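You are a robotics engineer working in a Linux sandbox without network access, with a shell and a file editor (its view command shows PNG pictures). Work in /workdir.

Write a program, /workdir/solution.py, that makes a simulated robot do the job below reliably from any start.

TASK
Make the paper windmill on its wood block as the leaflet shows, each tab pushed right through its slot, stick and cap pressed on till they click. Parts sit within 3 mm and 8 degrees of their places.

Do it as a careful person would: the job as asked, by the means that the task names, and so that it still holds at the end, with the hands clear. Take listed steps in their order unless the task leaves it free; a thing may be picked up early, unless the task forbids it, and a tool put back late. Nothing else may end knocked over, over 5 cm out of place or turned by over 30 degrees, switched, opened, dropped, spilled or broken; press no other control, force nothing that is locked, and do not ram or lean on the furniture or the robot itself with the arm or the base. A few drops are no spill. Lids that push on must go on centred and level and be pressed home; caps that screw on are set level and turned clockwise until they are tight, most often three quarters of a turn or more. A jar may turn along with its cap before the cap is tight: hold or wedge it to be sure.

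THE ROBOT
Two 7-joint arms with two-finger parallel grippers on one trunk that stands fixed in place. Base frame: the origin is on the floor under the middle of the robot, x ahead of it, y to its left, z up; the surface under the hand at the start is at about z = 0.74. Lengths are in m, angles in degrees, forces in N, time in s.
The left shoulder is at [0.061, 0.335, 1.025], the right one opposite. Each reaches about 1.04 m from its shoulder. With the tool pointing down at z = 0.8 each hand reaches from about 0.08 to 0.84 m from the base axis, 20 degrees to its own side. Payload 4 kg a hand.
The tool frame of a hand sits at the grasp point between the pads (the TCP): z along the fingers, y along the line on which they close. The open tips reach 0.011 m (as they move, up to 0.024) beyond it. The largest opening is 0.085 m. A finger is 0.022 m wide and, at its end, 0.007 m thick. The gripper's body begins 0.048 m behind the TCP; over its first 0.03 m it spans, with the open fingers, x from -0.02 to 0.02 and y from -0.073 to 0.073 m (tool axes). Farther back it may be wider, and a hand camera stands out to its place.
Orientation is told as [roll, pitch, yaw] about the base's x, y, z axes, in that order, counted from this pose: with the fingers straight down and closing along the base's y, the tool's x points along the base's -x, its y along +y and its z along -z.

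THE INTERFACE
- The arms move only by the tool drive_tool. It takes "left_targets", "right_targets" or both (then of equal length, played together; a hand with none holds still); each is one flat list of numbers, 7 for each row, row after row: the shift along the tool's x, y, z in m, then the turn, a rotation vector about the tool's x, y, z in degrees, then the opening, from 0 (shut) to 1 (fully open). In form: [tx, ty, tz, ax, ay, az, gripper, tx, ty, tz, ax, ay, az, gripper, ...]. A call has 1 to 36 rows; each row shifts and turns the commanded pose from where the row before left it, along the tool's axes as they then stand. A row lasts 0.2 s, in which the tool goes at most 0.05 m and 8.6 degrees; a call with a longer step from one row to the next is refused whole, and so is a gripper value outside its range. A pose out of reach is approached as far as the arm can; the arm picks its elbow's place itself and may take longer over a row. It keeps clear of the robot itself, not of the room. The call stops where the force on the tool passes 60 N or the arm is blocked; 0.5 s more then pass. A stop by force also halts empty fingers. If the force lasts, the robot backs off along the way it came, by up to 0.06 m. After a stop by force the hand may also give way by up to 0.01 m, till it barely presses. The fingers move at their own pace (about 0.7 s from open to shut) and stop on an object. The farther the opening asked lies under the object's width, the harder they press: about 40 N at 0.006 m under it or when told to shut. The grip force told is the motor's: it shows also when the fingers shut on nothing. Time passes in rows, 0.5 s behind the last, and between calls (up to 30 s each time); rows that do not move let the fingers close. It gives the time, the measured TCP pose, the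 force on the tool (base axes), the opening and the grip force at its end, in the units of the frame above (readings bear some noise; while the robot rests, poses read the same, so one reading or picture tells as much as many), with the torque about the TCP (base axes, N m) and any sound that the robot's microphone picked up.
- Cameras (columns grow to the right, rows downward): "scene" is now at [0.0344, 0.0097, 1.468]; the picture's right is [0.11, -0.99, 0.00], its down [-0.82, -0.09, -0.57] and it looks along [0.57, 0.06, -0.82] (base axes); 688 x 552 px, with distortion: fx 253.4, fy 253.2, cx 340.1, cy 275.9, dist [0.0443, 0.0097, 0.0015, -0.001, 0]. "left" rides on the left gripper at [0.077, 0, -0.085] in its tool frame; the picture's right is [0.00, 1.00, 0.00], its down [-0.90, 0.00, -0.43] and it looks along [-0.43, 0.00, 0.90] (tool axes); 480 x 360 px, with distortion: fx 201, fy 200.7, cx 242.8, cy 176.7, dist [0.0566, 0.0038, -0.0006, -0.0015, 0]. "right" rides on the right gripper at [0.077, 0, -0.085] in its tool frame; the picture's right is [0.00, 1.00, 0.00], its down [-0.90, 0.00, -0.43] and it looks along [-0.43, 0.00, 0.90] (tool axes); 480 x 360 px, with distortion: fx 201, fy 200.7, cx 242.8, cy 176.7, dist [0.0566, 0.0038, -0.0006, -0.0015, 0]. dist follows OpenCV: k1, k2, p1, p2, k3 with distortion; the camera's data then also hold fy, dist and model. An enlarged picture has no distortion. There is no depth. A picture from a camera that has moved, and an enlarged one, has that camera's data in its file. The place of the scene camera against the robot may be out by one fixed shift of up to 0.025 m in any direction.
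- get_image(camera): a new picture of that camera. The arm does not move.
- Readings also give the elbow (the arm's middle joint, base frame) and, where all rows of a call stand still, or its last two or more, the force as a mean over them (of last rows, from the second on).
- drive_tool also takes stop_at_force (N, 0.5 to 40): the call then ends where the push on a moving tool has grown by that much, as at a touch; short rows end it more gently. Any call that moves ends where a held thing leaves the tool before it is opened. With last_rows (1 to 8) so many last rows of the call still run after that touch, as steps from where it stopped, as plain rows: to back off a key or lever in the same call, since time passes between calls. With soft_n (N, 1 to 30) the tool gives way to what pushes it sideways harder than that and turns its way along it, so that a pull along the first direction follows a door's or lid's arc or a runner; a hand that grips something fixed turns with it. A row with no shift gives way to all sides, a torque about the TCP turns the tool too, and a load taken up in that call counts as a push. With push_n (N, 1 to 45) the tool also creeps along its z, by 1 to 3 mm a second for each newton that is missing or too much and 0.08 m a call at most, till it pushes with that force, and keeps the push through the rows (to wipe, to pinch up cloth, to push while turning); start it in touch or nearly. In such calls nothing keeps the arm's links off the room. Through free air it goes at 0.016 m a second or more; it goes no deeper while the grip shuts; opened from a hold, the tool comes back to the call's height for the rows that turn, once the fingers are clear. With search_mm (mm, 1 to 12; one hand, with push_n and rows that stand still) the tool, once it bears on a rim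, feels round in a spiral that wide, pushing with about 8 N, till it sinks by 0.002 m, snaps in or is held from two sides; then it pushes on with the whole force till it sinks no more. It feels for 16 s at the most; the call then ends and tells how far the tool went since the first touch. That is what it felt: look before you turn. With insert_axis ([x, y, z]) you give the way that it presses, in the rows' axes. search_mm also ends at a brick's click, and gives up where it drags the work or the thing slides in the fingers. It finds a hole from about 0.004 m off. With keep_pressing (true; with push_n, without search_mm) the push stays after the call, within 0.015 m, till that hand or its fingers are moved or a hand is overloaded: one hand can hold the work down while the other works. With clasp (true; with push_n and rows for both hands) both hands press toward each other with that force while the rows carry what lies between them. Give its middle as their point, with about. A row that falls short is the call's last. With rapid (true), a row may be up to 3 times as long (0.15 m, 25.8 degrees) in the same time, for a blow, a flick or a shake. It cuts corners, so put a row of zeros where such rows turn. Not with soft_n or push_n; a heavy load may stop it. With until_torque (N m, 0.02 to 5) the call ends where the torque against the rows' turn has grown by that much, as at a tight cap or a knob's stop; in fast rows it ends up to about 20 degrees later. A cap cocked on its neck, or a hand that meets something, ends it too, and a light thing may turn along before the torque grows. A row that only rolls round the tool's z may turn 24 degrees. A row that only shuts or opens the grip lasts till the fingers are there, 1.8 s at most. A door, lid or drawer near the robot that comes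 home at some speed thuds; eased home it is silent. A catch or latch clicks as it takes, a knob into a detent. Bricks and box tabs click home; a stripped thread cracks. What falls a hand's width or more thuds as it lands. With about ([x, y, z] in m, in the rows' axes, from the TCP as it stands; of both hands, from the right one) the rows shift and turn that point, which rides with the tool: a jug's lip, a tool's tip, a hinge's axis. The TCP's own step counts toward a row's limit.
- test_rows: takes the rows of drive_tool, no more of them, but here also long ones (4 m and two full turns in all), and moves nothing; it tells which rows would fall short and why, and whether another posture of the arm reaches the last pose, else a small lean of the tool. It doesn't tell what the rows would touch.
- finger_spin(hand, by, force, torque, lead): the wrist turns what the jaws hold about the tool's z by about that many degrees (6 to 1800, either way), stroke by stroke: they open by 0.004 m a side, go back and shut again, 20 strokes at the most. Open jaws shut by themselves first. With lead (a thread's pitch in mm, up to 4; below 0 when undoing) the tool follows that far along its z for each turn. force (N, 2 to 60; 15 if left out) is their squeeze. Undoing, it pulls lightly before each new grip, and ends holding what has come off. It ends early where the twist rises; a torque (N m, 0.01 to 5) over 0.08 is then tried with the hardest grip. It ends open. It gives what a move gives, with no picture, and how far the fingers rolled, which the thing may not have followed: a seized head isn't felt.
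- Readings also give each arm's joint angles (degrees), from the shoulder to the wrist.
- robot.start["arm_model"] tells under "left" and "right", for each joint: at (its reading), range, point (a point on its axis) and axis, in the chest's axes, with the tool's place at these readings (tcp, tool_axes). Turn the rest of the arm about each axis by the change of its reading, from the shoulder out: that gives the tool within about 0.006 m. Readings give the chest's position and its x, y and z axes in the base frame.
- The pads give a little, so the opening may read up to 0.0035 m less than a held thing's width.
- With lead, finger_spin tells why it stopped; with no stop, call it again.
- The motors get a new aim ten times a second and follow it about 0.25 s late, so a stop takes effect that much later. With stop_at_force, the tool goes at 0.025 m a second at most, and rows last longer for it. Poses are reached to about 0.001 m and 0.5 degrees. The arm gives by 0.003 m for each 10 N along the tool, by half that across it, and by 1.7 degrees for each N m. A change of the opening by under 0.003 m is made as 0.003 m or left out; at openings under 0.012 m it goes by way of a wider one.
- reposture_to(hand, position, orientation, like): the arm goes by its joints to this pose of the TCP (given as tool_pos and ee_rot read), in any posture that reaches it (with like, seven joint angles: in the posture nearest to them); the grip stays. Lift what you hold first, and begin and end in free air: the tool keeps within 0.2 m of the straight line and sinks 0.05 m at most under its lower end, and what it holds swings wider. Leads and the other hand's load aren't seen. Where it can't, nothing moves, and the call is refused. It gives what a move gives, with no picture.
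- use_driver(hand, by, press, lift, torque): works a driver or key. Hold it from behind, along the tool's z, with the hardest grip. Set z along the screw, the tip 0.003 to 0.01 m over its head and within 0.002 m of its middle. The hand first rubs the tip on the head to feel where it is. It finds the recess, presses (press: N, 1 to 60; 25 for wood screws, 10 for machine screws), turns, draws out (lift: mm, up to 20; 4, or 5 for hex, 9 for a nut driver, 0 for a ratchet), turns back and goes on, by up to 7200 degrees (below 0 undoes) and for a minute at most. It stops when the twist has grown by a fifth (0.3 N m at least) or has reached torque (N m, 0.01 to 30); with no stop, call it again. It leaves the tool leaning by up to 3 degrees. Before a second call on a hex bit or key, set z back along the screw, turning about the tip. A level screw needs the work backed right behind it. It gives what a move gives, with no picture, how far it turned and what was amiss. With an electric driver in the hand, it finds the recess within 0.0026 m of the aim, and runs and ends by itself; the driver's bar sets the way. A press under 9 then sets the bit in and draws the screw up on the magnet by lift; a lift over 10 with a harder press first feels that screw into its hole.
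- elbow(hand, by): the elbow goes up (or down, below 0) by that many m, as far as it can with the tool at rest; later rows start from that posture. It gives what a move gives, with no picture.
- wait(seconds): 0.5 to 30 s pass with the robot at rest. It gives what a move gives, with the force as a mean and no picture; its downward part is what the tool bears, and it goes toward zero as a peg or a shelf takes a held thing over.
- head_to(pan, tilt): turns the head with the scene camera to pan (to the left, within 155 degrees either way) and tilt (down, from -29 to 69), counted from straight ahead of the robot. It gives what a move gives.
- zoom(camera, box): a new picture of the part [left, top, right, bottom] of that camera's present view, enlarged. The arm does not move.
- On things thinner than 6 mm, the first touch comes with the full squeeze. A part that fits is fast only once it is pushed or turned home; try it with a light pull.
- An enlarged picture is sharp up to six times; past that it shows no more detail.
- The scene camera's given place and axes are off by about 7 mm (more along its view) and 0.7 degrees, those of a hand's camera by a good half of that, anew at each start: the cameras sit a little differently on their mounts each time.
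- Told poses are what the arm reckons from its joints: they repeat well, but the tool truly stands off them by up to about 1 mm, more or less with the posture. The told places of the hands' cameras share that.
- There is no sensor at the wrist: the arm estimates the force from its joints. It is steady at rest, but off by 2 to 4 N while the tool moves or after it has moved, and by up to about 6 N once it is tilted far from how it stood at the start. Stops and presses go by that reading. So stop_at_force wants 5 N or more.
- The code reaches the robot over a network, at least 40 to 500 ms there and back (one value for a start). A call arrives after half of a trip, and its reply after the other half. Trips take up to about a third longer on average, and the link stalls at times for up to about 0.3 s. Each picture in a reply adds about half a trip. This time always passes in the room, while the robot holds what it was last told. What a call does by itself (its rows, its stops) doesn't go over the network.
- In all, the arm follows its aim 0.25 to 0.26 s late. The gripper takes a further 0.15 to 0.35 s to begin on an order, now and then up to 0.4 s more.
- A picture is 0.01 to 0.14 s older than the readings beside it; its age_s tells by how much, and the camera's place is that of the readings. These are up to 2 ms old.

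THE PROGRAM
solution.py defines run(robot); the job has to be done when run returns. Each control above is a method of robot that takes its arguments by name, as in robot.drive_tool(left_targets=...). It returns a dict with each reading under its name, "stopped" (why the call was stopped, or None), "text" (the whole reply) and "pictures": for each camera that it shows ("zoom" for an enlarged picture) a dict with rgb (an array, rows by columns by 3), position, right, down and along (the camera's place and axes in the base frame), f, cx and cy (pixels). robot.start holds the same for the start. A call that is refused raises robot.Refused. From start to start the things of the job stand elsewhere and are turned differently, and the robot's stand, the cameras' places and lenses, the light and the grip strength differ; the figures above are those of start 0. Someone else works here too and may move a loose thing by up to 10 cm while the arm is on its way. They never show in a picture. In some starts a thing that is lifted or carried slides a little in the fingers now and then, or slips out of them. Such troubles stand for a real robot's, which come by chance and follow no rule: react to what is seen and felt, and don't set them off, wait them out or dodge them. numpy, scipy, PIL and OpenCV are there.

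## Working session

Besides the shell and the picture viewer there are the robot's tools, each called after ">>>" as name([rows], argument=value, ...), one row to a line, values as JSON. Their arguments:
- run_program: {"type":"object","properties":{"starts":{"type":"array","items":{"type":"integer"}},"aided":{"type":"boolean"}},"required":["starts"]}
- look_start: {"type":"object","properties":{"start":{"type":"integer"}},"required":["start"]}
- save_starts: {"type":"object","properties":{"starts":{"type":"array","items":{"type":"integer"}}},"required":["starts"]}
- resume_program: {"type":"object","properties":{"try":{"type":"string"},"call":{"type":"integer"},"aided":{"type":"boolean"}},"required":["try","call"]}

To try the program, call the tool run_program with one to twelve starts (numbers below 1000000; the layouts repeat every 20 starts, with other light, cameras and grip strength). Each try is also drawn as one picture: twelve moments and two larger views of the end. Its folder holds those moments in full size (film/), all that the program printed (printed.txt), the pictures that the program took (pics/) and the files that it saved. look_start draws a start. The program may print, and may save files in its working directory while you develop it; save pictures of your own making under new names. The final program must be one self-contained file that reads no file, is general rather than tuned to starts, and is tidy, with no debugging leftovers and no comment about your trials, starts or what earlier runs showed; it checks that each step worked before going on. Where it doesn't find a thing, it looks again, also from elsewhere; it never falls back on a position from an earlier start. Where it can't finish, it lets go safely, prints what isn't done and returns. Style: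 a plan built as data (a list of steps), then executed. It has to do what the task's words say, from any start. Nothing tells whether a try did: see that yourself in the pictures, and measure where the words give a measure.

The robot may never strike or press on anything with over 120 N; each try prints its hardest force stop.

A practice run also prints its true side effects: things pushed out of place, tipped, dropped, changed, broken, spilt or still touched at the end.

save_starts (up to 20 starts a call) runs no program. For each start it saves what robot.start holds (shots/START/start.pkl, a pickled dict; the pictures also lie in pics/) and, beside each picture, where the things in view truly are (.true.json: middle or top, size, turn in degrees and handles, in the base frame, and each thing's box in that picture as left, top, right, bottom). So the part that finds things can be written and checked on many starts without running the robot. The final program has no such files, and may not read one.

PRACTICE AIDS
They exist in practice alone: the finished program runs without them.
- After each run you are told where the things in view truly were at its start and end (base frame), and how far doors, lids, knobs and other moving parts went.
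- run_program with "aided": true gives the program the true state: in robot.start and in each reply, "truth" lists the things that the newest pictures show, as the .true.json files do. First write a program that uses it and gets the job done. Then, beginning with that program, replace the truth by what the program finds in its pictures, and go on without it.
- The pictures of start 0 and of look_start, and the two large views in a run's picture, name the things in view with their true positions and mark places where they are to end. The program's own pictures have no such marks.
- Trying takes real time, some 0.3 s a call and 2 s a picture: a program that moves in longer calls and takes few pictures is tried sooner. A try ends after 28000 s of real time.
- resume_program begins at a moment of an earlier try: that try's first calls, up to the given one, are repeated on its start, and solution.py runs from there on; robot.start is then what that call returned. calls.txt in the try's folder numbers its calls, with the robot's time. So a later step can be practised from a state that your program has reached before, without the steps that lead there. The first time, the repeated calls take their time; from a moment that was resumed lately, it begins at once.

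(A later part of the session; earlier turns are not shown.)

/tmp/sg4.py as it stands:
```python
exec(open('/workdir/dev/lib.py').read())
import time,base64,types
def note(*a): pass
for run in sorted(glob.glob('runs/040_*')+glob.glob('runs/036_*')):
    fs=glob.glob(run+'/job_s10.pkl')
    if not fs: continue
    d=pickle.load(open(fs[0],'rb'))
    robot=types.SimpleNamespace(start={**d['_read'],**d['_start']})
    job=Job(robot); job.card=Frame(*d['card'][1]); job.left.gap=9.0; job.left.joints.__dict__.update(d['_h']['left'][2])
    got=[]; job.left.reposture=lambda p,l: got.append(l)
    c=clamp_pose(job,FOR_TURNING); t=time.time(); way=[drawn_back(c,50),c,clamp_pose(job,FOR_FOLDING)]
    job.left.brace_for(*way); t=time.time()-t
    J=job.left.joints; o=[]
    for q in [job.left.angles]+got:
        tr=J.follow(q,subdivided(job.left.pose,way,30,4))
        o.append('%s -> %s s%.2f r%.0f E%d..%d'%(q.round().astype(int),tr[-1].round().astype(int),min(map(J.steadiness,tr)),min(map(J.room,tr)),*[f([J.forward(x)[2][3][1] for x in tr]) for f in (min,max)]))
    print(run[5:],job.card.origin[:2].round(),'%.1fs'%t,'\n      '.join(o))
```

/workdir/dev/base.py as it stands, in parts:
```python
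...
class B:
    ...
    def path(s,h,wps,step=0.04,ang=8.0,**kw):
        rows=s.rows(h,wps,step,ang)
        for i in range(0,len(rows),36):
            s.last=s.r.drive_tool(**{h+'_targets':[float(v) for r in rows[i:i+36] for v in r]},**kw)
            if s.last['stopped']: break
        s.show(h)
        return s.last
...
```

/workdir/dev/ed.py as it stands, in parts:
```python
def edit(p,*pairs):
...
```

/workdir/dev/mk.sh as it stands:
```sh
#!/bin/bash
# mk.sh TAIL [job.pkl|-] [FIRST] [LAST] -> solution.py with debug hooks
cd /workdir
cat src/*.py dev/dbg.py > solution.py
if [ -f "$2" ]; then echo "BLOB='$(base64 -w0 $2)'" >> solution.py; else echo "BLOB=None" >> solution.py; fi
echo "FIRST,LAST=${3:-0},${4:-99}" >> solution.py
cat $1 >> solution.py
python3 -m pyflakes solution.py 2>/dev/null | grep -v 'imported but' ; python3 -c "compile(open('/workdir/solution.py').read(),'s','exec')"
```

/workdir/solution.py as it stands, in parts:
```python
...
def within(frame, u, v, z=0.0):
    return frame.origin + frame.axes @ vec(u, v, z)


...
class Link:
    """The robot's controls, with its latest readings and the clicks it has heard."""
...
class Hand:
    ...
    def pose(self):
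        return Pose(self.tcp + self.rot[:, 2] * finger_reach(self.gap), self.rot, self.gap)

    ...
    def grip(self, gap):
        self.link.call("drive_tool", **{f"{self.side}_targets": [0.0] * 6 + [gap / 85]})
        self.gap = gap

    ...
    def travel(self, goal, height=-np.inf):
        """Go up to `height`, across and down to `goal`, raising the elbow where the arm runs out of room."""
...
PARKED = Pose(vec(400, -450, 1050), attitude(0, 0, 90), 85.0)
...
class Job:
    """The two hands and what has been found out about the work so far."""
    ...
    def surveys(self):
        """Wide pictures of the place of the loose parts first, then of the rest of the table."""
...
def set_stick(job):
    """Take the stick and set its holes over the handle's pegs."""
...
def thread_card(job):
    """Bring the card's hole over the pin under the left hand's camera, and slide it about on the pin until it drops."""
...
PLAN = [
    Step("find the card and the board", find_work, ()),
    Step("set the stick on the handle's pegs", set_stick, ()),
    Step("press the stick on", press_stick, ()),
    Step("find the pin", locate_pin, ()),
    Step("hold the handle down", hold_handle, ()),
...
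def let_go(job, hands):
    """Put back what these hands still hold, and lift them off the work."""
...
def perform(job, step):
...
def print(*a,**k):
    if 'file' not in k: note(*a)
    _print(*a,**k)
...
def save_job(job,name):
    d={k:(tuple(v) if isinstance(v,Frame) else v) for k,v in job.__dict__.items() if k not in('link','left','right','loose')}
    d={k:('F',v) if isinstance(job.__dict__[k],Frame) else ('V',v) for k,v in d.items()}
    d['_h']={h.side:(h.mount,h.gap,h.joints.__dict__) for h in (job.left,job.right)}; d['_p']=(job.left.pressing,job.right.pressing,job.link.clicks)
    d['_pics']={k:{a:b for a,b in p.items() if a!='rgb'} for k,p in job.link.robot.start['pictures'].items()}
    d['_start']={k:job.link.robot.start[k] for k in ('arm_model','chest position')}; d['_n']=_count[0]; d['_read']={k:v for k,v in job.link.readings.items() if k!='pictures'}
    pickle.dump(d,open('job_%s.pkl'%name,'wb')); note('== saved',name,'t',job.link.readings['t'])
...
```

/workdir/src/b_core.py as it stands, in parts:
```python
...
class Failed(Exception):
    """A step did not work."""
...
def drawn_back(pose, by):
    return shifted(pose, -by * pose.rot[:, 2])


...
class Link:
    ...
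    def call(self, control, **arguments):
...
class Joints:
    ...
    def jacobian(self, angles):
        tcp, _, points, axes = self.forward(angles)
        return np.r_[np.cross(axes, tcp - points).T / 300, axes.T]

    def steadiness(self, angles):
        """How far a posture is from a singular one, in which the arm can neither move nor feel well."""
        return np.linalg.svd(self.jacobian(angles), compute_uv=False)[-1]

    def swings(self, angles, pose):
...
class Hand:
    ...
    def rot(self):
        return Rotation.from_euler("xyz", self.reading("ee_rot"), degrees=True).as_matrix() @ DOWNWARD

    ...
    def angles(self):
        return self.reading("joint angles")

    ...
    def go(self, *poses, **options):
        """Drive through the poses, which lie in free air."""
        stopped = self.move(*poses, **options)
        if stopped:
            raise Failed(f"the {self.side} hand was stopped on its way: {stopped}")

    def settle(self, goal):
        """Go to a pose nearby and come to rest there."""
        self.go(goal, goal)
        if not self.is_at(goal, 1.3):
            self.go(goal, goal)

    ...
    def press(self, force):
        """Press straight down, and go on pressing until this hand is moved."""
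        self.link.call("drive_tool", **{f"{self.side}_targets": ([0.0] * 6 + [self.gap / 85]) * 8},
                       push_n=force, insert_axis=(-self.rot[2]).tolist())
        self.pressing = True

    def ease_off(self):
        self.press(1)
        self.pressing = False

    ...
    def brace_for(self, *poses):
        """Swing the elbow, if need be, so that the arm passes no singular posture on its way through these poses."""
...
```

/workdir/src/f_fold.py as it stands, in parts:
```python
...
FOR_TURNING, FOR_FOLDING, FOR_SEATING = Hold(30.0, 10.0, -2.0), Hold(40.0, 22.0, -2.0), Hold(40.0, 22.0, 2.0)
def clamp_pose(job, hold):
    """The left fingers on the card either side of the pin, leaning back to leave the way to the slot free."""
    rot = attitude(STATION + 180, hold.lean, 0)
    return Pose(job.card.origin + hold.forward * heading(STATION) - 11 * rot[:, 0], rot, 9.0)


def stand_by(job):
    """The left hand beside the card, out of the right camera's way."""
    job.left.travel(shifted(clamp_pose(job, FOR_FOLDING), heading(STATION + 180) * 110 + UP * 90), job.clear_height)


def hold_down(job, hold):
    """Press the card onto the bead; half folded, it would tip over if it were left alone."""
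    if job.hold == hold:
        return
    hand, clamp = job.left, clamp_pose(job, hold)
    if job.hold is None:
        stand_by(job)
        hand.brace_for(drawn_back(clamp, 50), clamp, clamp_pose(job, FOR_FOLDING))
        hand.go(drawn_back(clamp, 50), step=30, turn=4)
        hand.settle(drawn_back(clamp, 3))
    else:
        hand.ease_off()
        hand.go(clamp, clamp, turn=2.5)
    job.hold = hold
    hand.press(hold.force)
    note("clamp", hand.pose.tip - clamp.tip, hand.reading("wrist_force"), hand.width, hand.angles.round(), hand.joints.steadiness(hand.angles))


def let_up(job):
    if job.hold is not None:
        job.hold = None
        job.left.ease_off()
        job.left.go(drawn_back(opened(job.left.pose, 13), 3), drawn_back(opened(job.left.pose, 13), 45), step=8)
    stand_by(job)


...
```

```bash
cd /workdir; python3 - <<'E'
import sys; sys.path.insert(0,'/workdir/dev')
from ed import edit
edit('/workdir/src/b_core.py',
('''        """How far a posture is from a singular one, in which the arm can neither move nor feel well."""
        return np.linalg.svd(self.jacobian(angles), compute_uv=False)[-1]
''','''        """How far a posture is from a straight wrist or another singular one, in which the arm neither moves nor feels well."""
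        return min(np.linalg.svd(self.jacobian(angles), compute_uv=False)[-1], abs(angles[5]) / 140)
'''),
('''        self.link.call("drive_tool", **{f"{self.side}_targets": ([0.0] * 6 + [self.gap / 85]) * 8},
                       push_n=force, insert_axis=(-self.rot[2]).tolist())
        self.pressing = True
''','''        reply = self.link.call("drive_tool", **{f"{self.side}_targets": ([0.0] * 6 + [self.gap / 85]) * 8},
                               push_n=force, insert_axis=(-self.rot[2]).tolist())
        self.pressing = not reply["stopped"]
'''))
edit('/workdir/src/f_fold.py',
(('    if job.hold == hold:\n','    note("clamp"'),'''    hand, clamp = job.left, clamp_pose(job, hold)
    if hand.pressing and job.hold == hold:
        return
    if hand.pressing:
        hand.ease_off()
        hand.go(clamp, clamp, turn=2.5)
    else:
        stand_by(job)
        hand.brace_for(drawn_back(clamp, 50), clamp, clamp_pose(job, FOR_FOLDING))
        hand.go(drawn_back(clamp, 50), step=30, turn=4)
        hand.settle(drawn_back(clamp, 3))
    job.hold = hold
    hand.press(hold.force)
'''),
('''hand.joints.steadiness(hand.angles))
''','''hand.joints.steadiness(hand.angles))
    if not hand.pressing:
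        raise Failed("the left hand did not get the card pressed down")
'''),
('''    if job.hold is not None:
        job.hold = None
        job.left.ease_off()''','''    if job.left.pressing:
        job.left.ease_off()'''))
E
sed -i "s#glob.glob('runs/040_\*')+glob.glob('runs/036_\*')#glob.glob('runs/04[01]_*')#; s#'\\\\n      '.join(o)#o[-1],len(o)#" /tmp/sg4.py; python3 /tmp/sg4.py
```

```text
040_start44 [ 426. -126.] 0.3s [-20  50 -84 127  94  31 128] -> [  1  63 -68 115 115  34 113] s0.18 r22 E303..421 2
040_start45 [ 574. -174.] 0.3s [ 32  33   8 102 -68  33 -81] -> [ 35  50   1  86 -69  24 -85] s0.17 r48 E90..189 1
040_start46 [ 525. -224.] 0.3s [ 54  33  27 105 -80  36 -80] -> [ 53  50  19  88 -85  30 -83] s0.17 r45 E34..124 2
040_start47 [ 425. -124.] 0.3s [-21  51 -85 128  94  31 129] -> [  0  63 -69 116 115  34 114] s0.18 r21 E306..426 2
040_start48 [ 525. -126.] 0.3s [ 42  28  26 114 -80  41 -66] -> [ 43  44  15 102 -93  32 -63] s0.18 r35 E89..180 2
040_start49 [ 477. -224.] 0.3s [ 66  31  38 113 -89  37 -74] -> [ 63  48  28  96 -97  33 -76] s0.18 r37 E20..110 2
040_start50 [ 426. -227.] 0.3s [ -1  51 -76 117  96  34 121] -> [ 16  63 -62 101 107  32 117] s0.18 r24 E213..320 2
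040_start51 [574. -75.] 0.3s [ 20  29   9 108 -69  40 -69] -> [ 23  45  -3  97 -76  26 -67] s0.17 r40 E151..242 2
040_start52 [ 424. -224.] 0.3s [ 74  27  39 120 -94  33 -72] -> [  69   46   28  104 -106   30  -69] s0.16 r30 E25..122 2
040_start53 [ 573. -125.] 0.3s [ 25  31   7 105 -68  36 -76] -> [ 28  48  -3  92 -72  23 -76] s0.16 r44 E123..219 2
040_start60 [528. -75.] 0.3s [ 33  26  23 117 -78  43 -62] -> [ 35  42  11 106 -93  32 -56] s0.18 r31 E126..214 2
040_start61 [ 476. -174.] 0.3s [ 59  27  34 119 -88  37 -68] -> [  57   45   23  104 -101   32  -64] s0.18 r31 E53..147 2
041_start64 [ 424. -123.] 0.3s [ 62  21  39 130 -91  38 -59] -> [  63   41   30  118 -113   38  -50] s0.18 r19 E77..177 2
041_start65 [ 577. -175.] 0.3s [ 32  33   9 101 -68  34 -81] -> [ 36  50   2  86 -69  25 -86] s0.18 r49 E88..186 1
041_start68 [ 528. -122.] 0.3s [ 42  28  26 114 -80  41 -66] -> [ 43  44  15 102 -92  32 -63] s0.18 r35 E91..181 2
041_start69 [ 474. -226.] 0.3s [ 67  31  38 113 -88  38 -75] -> [ 64  48  28  97 -97  32 -76] s0.18 r38 E19..109 2
041_start70 [ 425. -226.] 0.3s [ -1  48 -73 117  94  30 121] -> [ 17  61 -59 101 106  29 115] s0.17 r23 E211..317 2
041_start71 [576. -75.] 0.3s [ 18  29   5 108 -66  38 -71] -> [ 21  46  -7  97 -72  24 -70] s0.16 r41 E159..251 2
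041_start72 [ 425. -226.] 0.3s [ 75  28  41 120 -94  34 -72] -> [  71   46   31  104 -105   31  -70] s0.17 r31 E21..116 2
041_start74 [ 425. -176.] 0.3s [ 69  24  40 125 -94  35 -65] -> [  66   43   30  111 -110   34  -59] s0.17 r25 E49..148 2
041_start78 [ 476. -226.] 0.3s [ 66  31  37 113 -88  38 -75] -> [ 63  48  28  96 -97  32 -76] s0.18 r38 E20..110 2
041_start79 [ 473. -176.] 0.3s [ 56  26  30 119 -88  36 -67] -> [  55   44   20  104 -101   30  -63] s0.16 r31 E58..154 2
041_start80 [525. -77.] 0.3s [ 32  26  20 117 -76  42 -63] -> [ 33  42   8 106 -93  30 -55] s0.17 r32 E131..219 2
041_start81 [ 475. -174.] 0.3s [ 59  27  34 118 -88  38 -67] -> [  58   45   24  104 -101   33  -64] s0.18 r31 E51..145 2
```

```bash
cd /workdir; cat > dev/x7.py <<'E'
# practice drop: the fingers open in the n-th moving call after a take
import traceback
def arm_drop(job,side,nth,row):
    hand=getattr(job,side); inner=Link.call; seen=[0]
    def call(self,control,**a):
        key=side+'_targets'
        if control=='drive_tool' and key in a and hand.taken_at is not None and seen[0]<nth:
            seen[0]+=1
            if seen[0]==nth:
                rows=np.array(a[key]).reshape(-1,7); r=min(row,len(rows)-1); rows=rows[:r+4]; rows[r:,6]=0.5
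                a[key]=[float(x) for x in rows.ravel()]; reply=inner(self,control,**a); hand.grip(hand.gap)
                note('DROP row',r,hand.pose.tip-job.board.origin)
                return {**reply,'stopped':'stopped in row %d: the held thing left the tool'%r}
        return inner(self,control,**a)
    Link.call=call
def run(robot):
    job=Job(robot); rng=np.random.default_rng(int(abs(robot.start['left_tool_pos'][0])*1e4)+int(abs(robot.start['right_tool_pos'][1])*1e4))
    TAG[0]='s0'; perform(job,PLAN[0]); TAG[0]='s1'
    try:
        if WHAT=='stick':
            arm_drop(job,'left',2,int(rng.integers(0,9)))
            try: set_stick(job)
            except Failed as e: print(e)
        else:
            job.pin=within(job.board,0,-240,17); global on_pin; on_pin=lambda *a:True
            arm_drop(job,'right',2,int(rng.integers(0,14)))
            try: thread_card(job)
            except Failed as e: print(e)
        let_go(job,(job.right,job.left)); job.right.travel(PARKED,job.clear_height); TAG[0]='after'; save_job(job,'drop')
        for _,v in zip(range(3),job.surveys()): pass
    except Exception: print(traceback.format_exc()[-700:])
E
dev/mk.sh dev/x7.py; echo "WHAT='stick'" >> solution.py
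```

```text
(no output)
```

>>> run_program(starts=[62,63,66,67,73,75], aided=true)

```text
start 62: the program ran to its end; ended at 63 s after 34 calls; force stops 0; side effects: none; picture: runs/042_start62/film.png
truly, at the start (base frame, m): hub bead middle [0.635, 0.386, 0.757], turned 134.0 degrees; hub bead middle [0.579, 0.26, 0.757], turned 127.0 degrees; windmill card middle [0.475, 0.115, 0.776], turned -45.0 degrees; pinned stick middle [0.477, 0.28, 0.781], turned 0.0 degrees; pin cap middle [0.56, 0.339, 0.76], turned 87.0 degrees; windmill card fourth tip middle [0.421, 0.029, 0.776], turned to -0.0 degrees (shut 149.0, open 0.0); windmill card second tip middle [0.529, 0.202, 0.776], turned to -0.0 degrees (shut 149.0, open 0.0); windmill card fourth vane middle [0.461, 0.043, 0.776], turned to -0.0 degrees (shut 80.0, open 0.0); windmill card second vane middle [0.489, 0.187, 0.776], turned to -0.0 degrees (shut 80.0, open 0.0); paper windmill board middle [0.475, -0.005, 0.765], turned -90.0 degrees; windmill card third vane middle [0.403, 0.129, 0.776], turned to -0.0 degrees (shut 80.0, open 0.0); windmill card third tip middle [0.389, 0.169, 0.776], turned to -0.0 degrees (shut 149.0, open 0.0); windmill card first tip middle [0.561, 0.061, 0.776], turned to -0.0 degrees (shut 149.0, open 0.0); windmill card first vane middle [0.547, 0.101, 0.776], turned to -0.0 degrees (shut 80.0, open 0.0); bamboo handle middle [0.475, -0.298, 0.791], turned -90.0 degrees
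truly, at the end (base frame, m): hub bead middle [0.635, 0.386, 0.757], turned 134.0 degrees; hub bead middle [0.579, 0.26, 0.757], turned 127.0 degrees; windmill card middle [0.475, 0.115, 0.776], turned -45.0 degrees; pinned stick middle [0.48, 0.28, 0.781], turned 0.0 degrees; pin cap middle [0.56, 0.339, 0.76], turned 87.0 degrees; windmill card second vane middle [0.489, 0.187, 0.776], turned to -0.0 degrees (shut 80.0, open 0.0); windmill card second tip middle [0.529, 0.202, 0.776], turned to -0.0 degrees (shut 149.0, open 0.0); windmill card third vane middle [0.403, 0.129, 0.776], turned to -0.0 degrees (shut 80.0, open 0.0); windmill card third tip middle [0.389, 0.169, 0.776], turned to -0.0 degrees (shut 149.0, open 0.0); windmill card first vane middle [0.547, 0.101, 0.776], turned to -0.0 degrees (shut 80.0, open 0.0); windmill card fourth vane middle [0.461, 0.043, 0.776], turned to -0.0 degrees (shut 80.0, open 0.0); windmill card first tip middle [0.561, 0.061, 0.776], turned to -0.0 degrees (shut 149.0, open 0.0); windmill card fourth tip middle [0.421, 0.029, 0.776], turned to -0.0 degrees (shut 149.0, open 0.0); bamboo handle middle [0.475, -0.298, 0.791], turned -90.0 degrees; paper windmill board middle [0.475, -0.005, 0.765], turned -90.0 degrees
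truly, parts that move: windmill card fourth tip turns from 149 (shut) to 0 (open) degrees: -0 at the start, -0 to -0 on the way, -0 at the end; windmill card second tip turns from 149 (shut) to 0 (open) degrees: -0 at the start, -0 to -0 on the way, -0 at the end; windmill card fourth vane turns from 80 (shut) to 0 (open) degrees: -0 at the start, -0 to -0 on the way, -0 at the end; windmill card second vane turns from 80 (shut) to 0 (open) degrees: -0 at the start, -0 to -0 on the way, -0 at the end; windmill card third vane turns from 80 (shut) to 0 (open) degrees: -0 at the start, -0 to -0 on the way, -0 at the end; windmill card third tip turns from 149 (shut) to 0 (open) degrees: -0 at the start, -0 to -0 on the way, -0 at the end; windmill card first tip turns from 149 (shut) to 0 (open) degrees: -0 at the start, -0 to -0 on the way, -0 at the end; windmill card first vane turns from 80 (shut) to 0 (open) degrees: -0 at the start, -0 to -0 on the way, -0 at the end
the left hand was stopped on its way: stopped in row 0: the held thing left the tool

start 63: the program ran to its end; ended at 71 s after 40 calls; force stops 0; side effects: none; picture: runs/042_start63/film.png
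truly, at the start (base frame, m): hub bead middle [0.641, 0.412, 0.757], turned 18.0 degrees; hub bead middle [0.532, 0.241, 0.757], turned -145.0 degrees; windmill card middle [0.525, 0.115, 0.776], turned -45.0 degrees; pinned stick middle [0.527, 0.28, 0.781], turned 0.0 degrees; pin cap middle [0.644, 0.316, 0.76], turned 110.0 degrees; windmill card fourth tip middle [0.471, 0.029, 0.776], turned to -0.0 degrees (shut 149.0, open 0.0); windmill card fourth vane middle [0.511, 0.043, 0.776], turned to -0.0 degrees (shut 80.0, open 0.0); paper windmill board middle [0.525, -0.005, 0.765], turned -90.0 degrees; bamboo handle middle [0.525, -0.298, 0.791], turned -90.0 degrees; windmill card third vane middle [0.453, 0.129, 0.776], turned to -0.0 degrees (shut 80.0, open 0.0); windmill card first tip middle [0.611, 0.061, 0.776], turned to -0.0 degrees (shut 149.0, open 0.0); windmill card first vane middle [0.597, 0.101, 0.776], turned to -0.0 degrees (shut 80.0, open 0.0); windmill card third tip middle [0.439, 0.169, 0.776], turned to -0.0 degrees (shut 149.0, open 0.0); windmill card second vane middle [0.539, 0.187, 0.776], turned to -0.0 degrees (shut 80.0, open 0.0); windmill card second tip middle [0.579, 0.201, 0.776], turned to -0.0 degrees (shut 149.0, open 0.0)
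truly, at the end (base frame, m): hub bead middle [0.641, 0.412, 0.757], turned 18.0 degrees; hub bead middle [0.532, 0.241, 0.757], turned -145.0 degrees; windmill card middle [0.525, 0.115, 0.776], turned -45.0 degrees; pinned stick middle [0.535, 0.061, 0.795], turned -44.0 degrees; pin cap middle [0.644, 0.316, 0.76], turned 110.0 degrees; windmill card second vane middle [0.539, 0.187, 0.776], turned to -0.0 degrees (shut 80.0, open 0.0); windmill card third vane middle [0.453, 0.129, 0.776], turned to -0.0 degrees (shut 80.0, open 0.0); windmill card second tip middle [0.579, 0.201, 0.776], turned to -0.0 degrees (shut 149.0, open 0.0); windmill card first vane middle [0.597, 0.101, 0.776], turned to -0.0 degrees (shut 80.0, open 0.0); windmill card third tip middle [0.439, 0.169, 0.776], turned to -0.0 degrees (shut 149.0, open 0.0); windmill card fourth vane middle [0.511, 0.043, 0.776], turned to -0.0 degrees (shut 80.0, open 0.0); windmill card first tip middle [0.611, 0.061, 0.776], turned to -0.0 degrees (shut 149.0, open 0.0); windmill card fourth tip middle [0.471, 0.029, 0.776], turned to -0.0 degrees (shut 149.0, open 0.0); paper windmill board middle [0.525, -0.005, 0.765], turned -90.0 degrees; bamboo handle middle [0.525, -0.298, 0.791], turned -90.0 degrees
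truly, parts that move: windmill card fourth tip turns from 149 (shut) to 0 (open) degrees: -0 at the start, -0 to -0 on the way, -0 at the end; windmill card fourth vane turns from 80 (shut) to 0 (open) degrees: -0 at the start, -0 to -0 on the way, -0 at the end; windmill card third vane turns from 80 (shut) to 0 (open) degrees: -0 at the start, -0 to -0 on the way, -0 at the end; windmill card first tip turns from 149 (shut) to 0 (open) degrees: -0 at the start, -0 to -0 on the way, -0 at the end; windmill card first vane turns from 80 (shut) to 0 (open) degrees: -0 at the start, -0 to -0 on the way, -0 at the end; windmill card third tip turns from 149 (shut) to 0 (open) degrees: -0 at the start, -0 to -0 on the way, -0 at the end; windmill card second vane turns from 80 (shut) to 0 (open) degrees: -0 at the start, -0 to -0 on the way, -0 at the end; windmill card second tip turns from 149 (shut) to 0 (open) degrees: -0 at the start, -0 to -0 on the way, -0 at the end
the left hand was stopped on its way: stopped in row 6: the held thing left the tool

start 66: the program ran to its end; ended at 72 s after 36 calls; force stops 0; side effects: none; picture: runs/042_start66/film.png
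truly, at the start (base frame, m): hub bead middle [0.5, 0.129, 0.757], turned -145.0 degrees; hub bead middle [0.546, 0.309, 0.757], turned 146.0 degrees; windmill card middle [0.525, 0.015, 0.776], turned -45.0 degrees; pinned stick middle [0.527, 0.18, 0.781], turned 0.0 degrees; pin cap middle [0.624, 0.265, 0.76], turned 149.0 degrees; windmill card fourth tip middle [0.471, -0.071, 0.776], turned to -0.0 degrees (shut 149.0, open 0.0); windmill card fourth vane middle [0.511, -0.057, 0.776], turned to -0.0 degrees (shut 80.0, open 0.0); windmill card third vane middle [0.453, 0.029, 0.776], turned to -0.0 degrees (shut 80.0, open 0.0); windmill card third tip middle [0.439, 0.069, 0.776], turned to -0.0 degrees (shut 149.0, open 0.0); paper windmill board middle [0.525, -0.105, 0.765], turned -90.0 degrees; windmill card second vane middle [0.539, 0.087, 0.776], turned to -0.0 degrees (shut 80.0, open 0.0); windmill card second tip middle [0.579, 0.102, 0.776], turned to -0.0 degrees (shut 149.0, open 0.0); windmill card first tip middle [0.611, -0.039, 0.776], turned to -0.0 degrees (shut 149.0, open 0.0); windmill card first vane middle [0.597, 0.001, 0.776], turned to -0.0 degrees (shut 80.0, open 0.0)
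truly, at the end (base frame, m): hub bead middle [0.5, 0.129, 0.757], turned -145.0 degrees; hub bead middle [0.546, 0.309, 0.757], turned 146.0 degrees; windmill card middle [0.525, 0.015, 0.776], turned -45.0 degrees; pinned stick middle [0.53, 0.179, 0.781], turned -1.0 degrees; pin cap middle [0.624, 0.265, 0.76], turned 149.0 degrees; windmill card second vane middle [0.539, 0.087, 0.776], turned to -0.0 degrees (shut 80.0, open 0.0); windmill card third vane middle [0.453, 0.029, 0.776], turned to -0.0 degrees (shut 80.0, open 0.0); windmill card second tip middle [0.579, 0.102, 0.776], turned to -0.0 degrees (shut 149.0, open 0.0); windmill card first vane middle [0.597, 0.001, 0.776], turned to -0.0 degrees (shut 80.0, open 0.0); windmill card third tip middle [0.439, 0.069, 0.776], turned to -0.0 degrees (shut 149.0, open 0.0); windmill card fourth vane middle [0.511, -0.057, 0.776], turned to -0.0 degrees (shut 80.0, open 0.0); windmill card first tip middle [0.611, -0.039, 0.776], turned to -0.0 degrees (shut 149.0, open 0.0); windmill card fourth tip middle [0.471, -0.071, 0.776], turned to -0.0 degrees (shut 149.0, open 0.0); bamboo handle middle [0.525, -0.398, 0.791], turned -90.0 degrees; paper windmill board middle [0.525, -0.105, 0.765], turned -90.0 degrees; paper windmill leaflet middle [0.885, -0.114, 0.873], turned -82.0 degrees
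truly, parts that move: windmill card fourth tip turns from 149 (shut) to 0 (open) degrees: -0 at the start, -0 to -0 on the way, -0 at the end; windmill card fourth vane turns from 80 (shut) to 0 (open) degrees: -0 at the start, -0 to -0 on the way, -0 at the end; windmill card third vane turns from 80 (shut) to 0 (open) degrees: -0 at the start, -0 to -0 on the way, -0 at the end; windmill card third tip turns from 149 (shut) to 0 (open) degrees: -0 at the start, -0 to -0 on the way, -0 at the end; windmill card second vane turns from 80 (shut) to 0 (open) degrees: -0 at the start, -0 to -0 on the way, -0 at the end; windmill card second tip turns from 149 (shut) to 0 (open) degrees: -0 at the start, -0 to -0 on the way, -0 at the end; windmill card first tip turns from 149 (shut) to 0 (open) degrees: -0 at the start, -0 to -0 on the way, -0 at the end; windmill card first vane turns from 80 (shut) to 0 (open) degrees: -0 at the start, -0 to -0 on the way, -0 at the end
the left hand was stopped on its way: stopped in row 0: the held thing left the tool

start 67: the program ran to its end; ended at 56 s after 33 calls; force stops 0; side effects: none; picture: runs/042_start67/film.png
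truly, at the start (base frame, m): hub bead middle [0.555, 0.21, 0.757], turned 135.0 degrees; hub bead middle [0.298, 0.191, 0.757], turned -135.0 degrees; windmill card middle [0.425, 0.115, 0.776], turned -45.0 degrees; pinned stick middle [0.427, 0.28, 0.781], turned 0.0 degrees; pin cap middle [0.521, 0.399, 0.76], turned -20.0 degrees; windmill card fourth vane middle [0.411, 0.043, 0.776], turned to -0.0 degrees (shut 80.0, open 0.0); windmill card fourth tip middle [0.371, 0.029, 0.776], turned to -0.0 degrees (shut 149.0, open 0.0); paper windmill board middle [0.425, -0.005, 0.765], turned -90.0 degrees; windmill card first tip middle [0.511, 0.061, 0.776], turned to -0.0 degrees (shut 149.0, open 0.0); windmill card first vane middle [0.497, 0.101, 0.776], turned to -0.0 degrees (shut 80.0, open 0.0); bamboo handle middle [0.425, -0.298, 0.791], turned -90.0 degrees; windmill card third vane middle [0.353, 0.129, 0.776], turned to -0.0 degrees (shut 80.0, open 0.0); paper windmill leaflet middle [0.739, -0.017, 0.873], turned -97.0 degrees; windmill card second vane middle [0.439, 0.187, 0.776], turned to -0.0 degrees (shut 80.0, open 0.0); windmill card third tip middle [0.339, 0.169, 0.776], turned to -0.0 degrees (shut 149.0, open 0.0); windmill card second tip middle [0.479, 0.202, 0.776], turned to -0.0 degrees (shut 149.0, open 0.0)
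truly, at the end (base frame, m): hub bead middle [0.555, 0.21, 0.757], turned 135.0 degrees; hub bead middle [0.298, 0.191, 0.757], turned -135.0 degrees; windmill card middle [0.425, 0.115, 0.776], turned -45.0 degrees; pinned stick middle [0.438, 0.243, 0.769], turned -6.0 degrees; pin cap middle [0.521, 0.399, 0.76], turned -20.0 degrees; windmill card second vane middle [0.439, 0.187, 0.776], turned to -1.1 degrees (shut 80.0, open 0.0); windmill card second tip middle [0.479, 0.201, 0.775], turned to -0.3 degrees (shut 149.0, open 0.0); windmill card third vane middle [0.353, 0.129, 0.776], turned to -0.0 degrees (shut 80.0, open 0.0); windmill card first vane middle [0.497, 0.101, 0.776], turned to -0.0 degrees (shut 80.0, open 0.0); windmill card third tip middle [0.338, 0.169, 0.776], turned to -0.0 degrees (shut 149.0, open 0.0); windmill card fourth vane middle [0.411, 0.043, 0.776], turned to -0.0 degrees (shut 80.0, open 0.0); windmill card first tip middle [0.512, 0.061, 0.776], turned to -0.0 degrees (shut 149.0, open 0.0); windmill card fourth tip middle [0.371, 0.028, 0.776], turned to -0.0 degrees (shut 149.0, open 0.0); bamboo handle middle [0.425, -0.298, 0.791], turned -90.0 degrees; paper windmill board middle [0.425, -0.005, 0.765], turned -90.0 degrees; paper windmill leaflet middle [0.739, -0.017, 0.873], turned -97.0 degrees
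truly, parts that move: windmill card fourth vane turns from 80 (shut) to 0 (open) degrees: -0 at the start, -0 to -0 on the way, -0 at the end; windmill card fourth tip turns from 149 (shut) to 0 (open) degrees: -0 at the start, -0 to -0 on the way, -0 at the end; windmill card first tip turns from 149 (shut) to 0 (open) degrees: -0 at the start, -0 to -0 on the way, -0 at the end; windmill card first vane turns from 80 (shut) to 0 (open) degrees: -0 at the start, -0 to -0 on the way, -0 at the end; windmill card third vane turns from 80 (shut) to 0 (open) degrees: -0 at the start, -0 to -0 on the way, -0 at the end; windmill card second vane turns from 80 (shut) to 0 (open) degrees: -0 at the start, -1.1 to -0 on the way, -1.1 at the end; windmill card third tip turns from 149 (shut) to 0 (open) degrees: -0 at the start, -0 to -0 on the way, -0 at the end; windmill card second tip turns from 149 (shut) to 0 (open) degrees: -0 at the start, -0.3 to -0 on the way, -0.3 at the end
the left hand was stopped on its way: stopped in row 2: the held thing left the tool

start 73: the program ran to its end; ended at 61 s after 33 calls; force stops 0; side effects: none; picture: runs/042_start73/film.png
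truly, at the start (base frame, m): hub bead middle [0.454, 0.387, 0.757], turned 140.0 degrees; hub bead middle [0.719, 0.405, 0.757], turned -89.0 degrees; windmill card middle [0.575, 0.115, 0.776], turned -45.0 degrees; pinned stick middle [0.577, 0.28, 0.781], turned 0.0 degrees; pin cap middle [0.686, 0.336, 0.76], turned -21.0 degrees; windmill card fourth tip middle [0.521, 0.029, 0.776], turned to -0.0 degrees (shut 149.0, open 0.0); windmill card fourth vane middle [0.561, 0.043, 0.776], turned to -0.0 degrees (shut 80.0, open 0.0); windmill card third vane middle [0.503, 0.129, 0.776], turned to -0.0 degrees (shut 80.0, open 0.0); windmill card third tip middle [0.489, 0.169, 0.776], turned to -0.0 degrees (shut 149.0, open 0.0); paper windmill board middle [0.575, -0.005, 0.765], turned -90.0 degrees
truly, at the end (base frame, m): hub bead middle [0.454, 0.387, 0.757], turned 140.0 degrees; hub bead middle [0.719, 0.405, 0.757], turned -89.0 degrees; windmill card middle [0.575, 0.115, 0.776], turned -45.0 degrees; pinned stick middle [0.58, 0.271, 0.781], turned -7.0 degrees; pin cap middle [0.686, 0.336, 0.76], turned -21.0 degrees; windmill card second vane middle [0.589, 0.187, 0.776], turned to -0.0 degrees (shut 80.0, open 0.0); windmill card third vane middle [0.503, 0.129, 0.776], turned to -0.0 degrees (shut 80.0, open 0.0); windmill card second tip middle [0.629, 0.202, 0.776], turned to -0.0 degrees (shut 149.0, open 0.0); windmill card third tip middle [0.489, 0.169, 0.776], turned to -0.0 degrees (shut 149.0, open 0.0); windmill card first vane middle [0.647, 0.101, 0.776], turned to -0.0 degrees (shut 80.0, open 0.0); windmill card fourth vane middle [0.561, 0.043, 0.776], turned to -0.0 degrees (shut 80.0, open 0.0); windmill card first tip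 middle [0.661, 0.061, 0.776], turned to -0.0 degrees (shut 149.0, open 0.0); windmill card fourth tip middle [0.521, 0.029, 0.776], turned to -0.0 degrees (shut 149.0, open 0.0); paper windmill board middle [0.575, -0.005, 0.765], turned -90.0 degrees; bamboo handle middle [0.575, -0.298, 0.791], turned -90.0 degrees
truly, parts that move: windmill card fourth tip turns from 149 (shut) to 0 (open) degrees: -0 at the start, -0 to -0 on the way, -0 at the end; windmill card fourth vane turns from 80 (shut) to 0 (open) degrees: -0 at the start, -0 to -0 on the way, -0 at the end; windmill card third vane turns from 80 (shut) to 0 (open) degrees: -0 at the start, -0 to -0 on the way, -0 at the end; windmill card third tip turns from 149 (shut) to 0 (open) degrees: -0 at the start, -0 to -0 on the way, -0 at the end; windmill card second vane turns from 80 (shut) to 0 (open) degrees: -0 at the start, -0 to -0 on the way, -0 at the end; windmill card second tip turns from 149 (shut) to 0 (open) degrees: -0 at the start, -0 to -0 on the way, -0 at the end; windmill card first vane turns from 80 (shut) to 0 (open) degrees: -0 at the start, -0 to -0 on the way, -0 at the end; windmill card first tip turns from 149 (shut) to 0 (open) degrees: -0 at the start, -0 to -0 on the way, -0 at the end
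   call 23 stopped in row 4 (left hand): the held thing left the tool; the commanded pose is now the 
the left hand was stopped on its way: stopped in row 4: the held thing left the tool

start 75: the program ran to its end; ended at 64 s after 36 calls; force stops 0; side effects: none; picture: runs/042_start75/film.png
truly, at the start (base frame, m): hub bead middle [0.504, 0.248, 0.757], turned -136.0 degrees; hub bead middle [0.321, 0.152, 0.757], turned -20.0 degrees; windmill card middle [0.425, 0.015, 0.776], turned -45.0 degrees; pinned stick middle [0.427, 0.18, 0.781], turned 0.0 degrees; pin cap middle [0.527, 0.299, 0.76], turned 151.0 degrees; windmill card fourth tip middle [0.371, -0.071, 0.776], turned to -0.0 degrees (shut 149.0, open 0.0); windmill card fourth vane middle [0.411, -0.057, 0.776], turned to -0.0 degrees (shut 80.0, open 0.0); windmill card third vane middle [0.353, 0.029, 0.776], turned to -0.0 degrees (shut 80.0, open 0.0); windmill card second tip middle [0.479, 0.102, 0.776], turned to -0.0 degrees (shut 149.0, open 0.0); windmill card third tip middle [0.339, 0.069, 0.776], turned to -0.0 degrees (shut 149.0, open 0.0); windmill card first vane middle [0.497, 0.001, 0.776], turned to -0.0 degrees (shut 80.0, open 0.0); windmill card first tip middle [0.511, -0.039, 0.776], turned to -0.0 degrees (shut 149.0, open 0.0); windmill card second vane middle [0.439, 0.087, 0.776], turned to -0.0 degrees (shut 80.0, open 0.0); paper windmill board middle [0.425, -0.105, 0.765], turned -90.0 degrees
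truly, at the end (base frame, m): hub bead middle [0.504, 0.248, 0.757], turned -136.0 degrees; hub bead middle [0.321, 0.152, 0.757], turned -20.0 degrees; windmill card middle [0.425, 0.015, 0.776], turned -45.0 degrees; pinned stick middle [0.433, 0.023, 0.795], turned -37.0 degrees; pin cap middle [0.527, 0.299, 0.76], turned 151.0 degrees; windmill card second vane middle [0.439, 0.087, 0.776], turned to -0.0 degrees (shut 80.0, open 0.0); windmill card third vane middle [0.353, 0.029, 0.776], turned to -0.5 degrees (shut 80.0, open 0.0); windmill card second tip middle [0.479, 0.102, 0.776], turned to -0.0 degrees (shut 149.0, open 0.0); windmill card first vane middle [0.497, 0.001, 0.776], turned to -0.0 degrees (shut 80.0, open 0.0); windmill card third tip middle [0.339, 0.069, 0.775], turned to -0.0 degrees (shut 149.0, open 0.0); windmill card fourth vane middle [0.411, -0.057, 0.776], turned to -0.0 degrees (shut 80.0, open 0.0); windmill card first tip middle [0.511, -0.039, 0.776], turned to 0.0 degrees (shut 149.0, open 0.0); bamboo handle middle [0.425, -0.398, 0.791], turned -90.0 degrees; windmill card fourth tip middle [0.371, -0.071, 0.776], turned to -0.0 degrees (shut 149.0, open 0.0); paper windmill board middle [0.425, -0.105, 0.765], turned -90.0 degrees; paper windmill leaflet middle [0.74, -0.165, 0.873], turned -85.0 degrees
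truly, parts that move: windmill card fourth tip turns from 149 (shut) to 0 (open) degrees: -0 at the start, -0 to -0 on the way, -0 at the end; windmill card fourth vane turns from 80 (shut) to 0 (open) degrees: -0 at the start, -0 to -0 on the way, -0 at the end; windmill card third vane turns from 80 (shut) to 0 (open) degrees: -0 at the start, -0.5 to -0 on the way, -0.5 at the end; windmill card second tip turns from 149 (shut) to 0 (open) degrees: -0 at the start, -0 to -0 on the way, -0 at the end; windmill card third tip turns from 149 (shut) to 0 (open) degrees: -0 at the start, -0 to -0 on the way, -0 at the end; windmill card first vane turns from 80 (shut) to 0 (open) degrees: -0 at the start, -0 to -0 on the way, -0 at the end; windmill card first tip turns from 149 (shut) to 0 (open) degrees: -0 at the start, -0 to -0 on the way, 0 at the end; windmill card second vane turns from 80 (shut) to 0 (open) degrees: -0 at the start, -0 to -0 on the way, -0 at the end
the left hand was stopped on its way: stopped in row 4: the held thing left the tool
```

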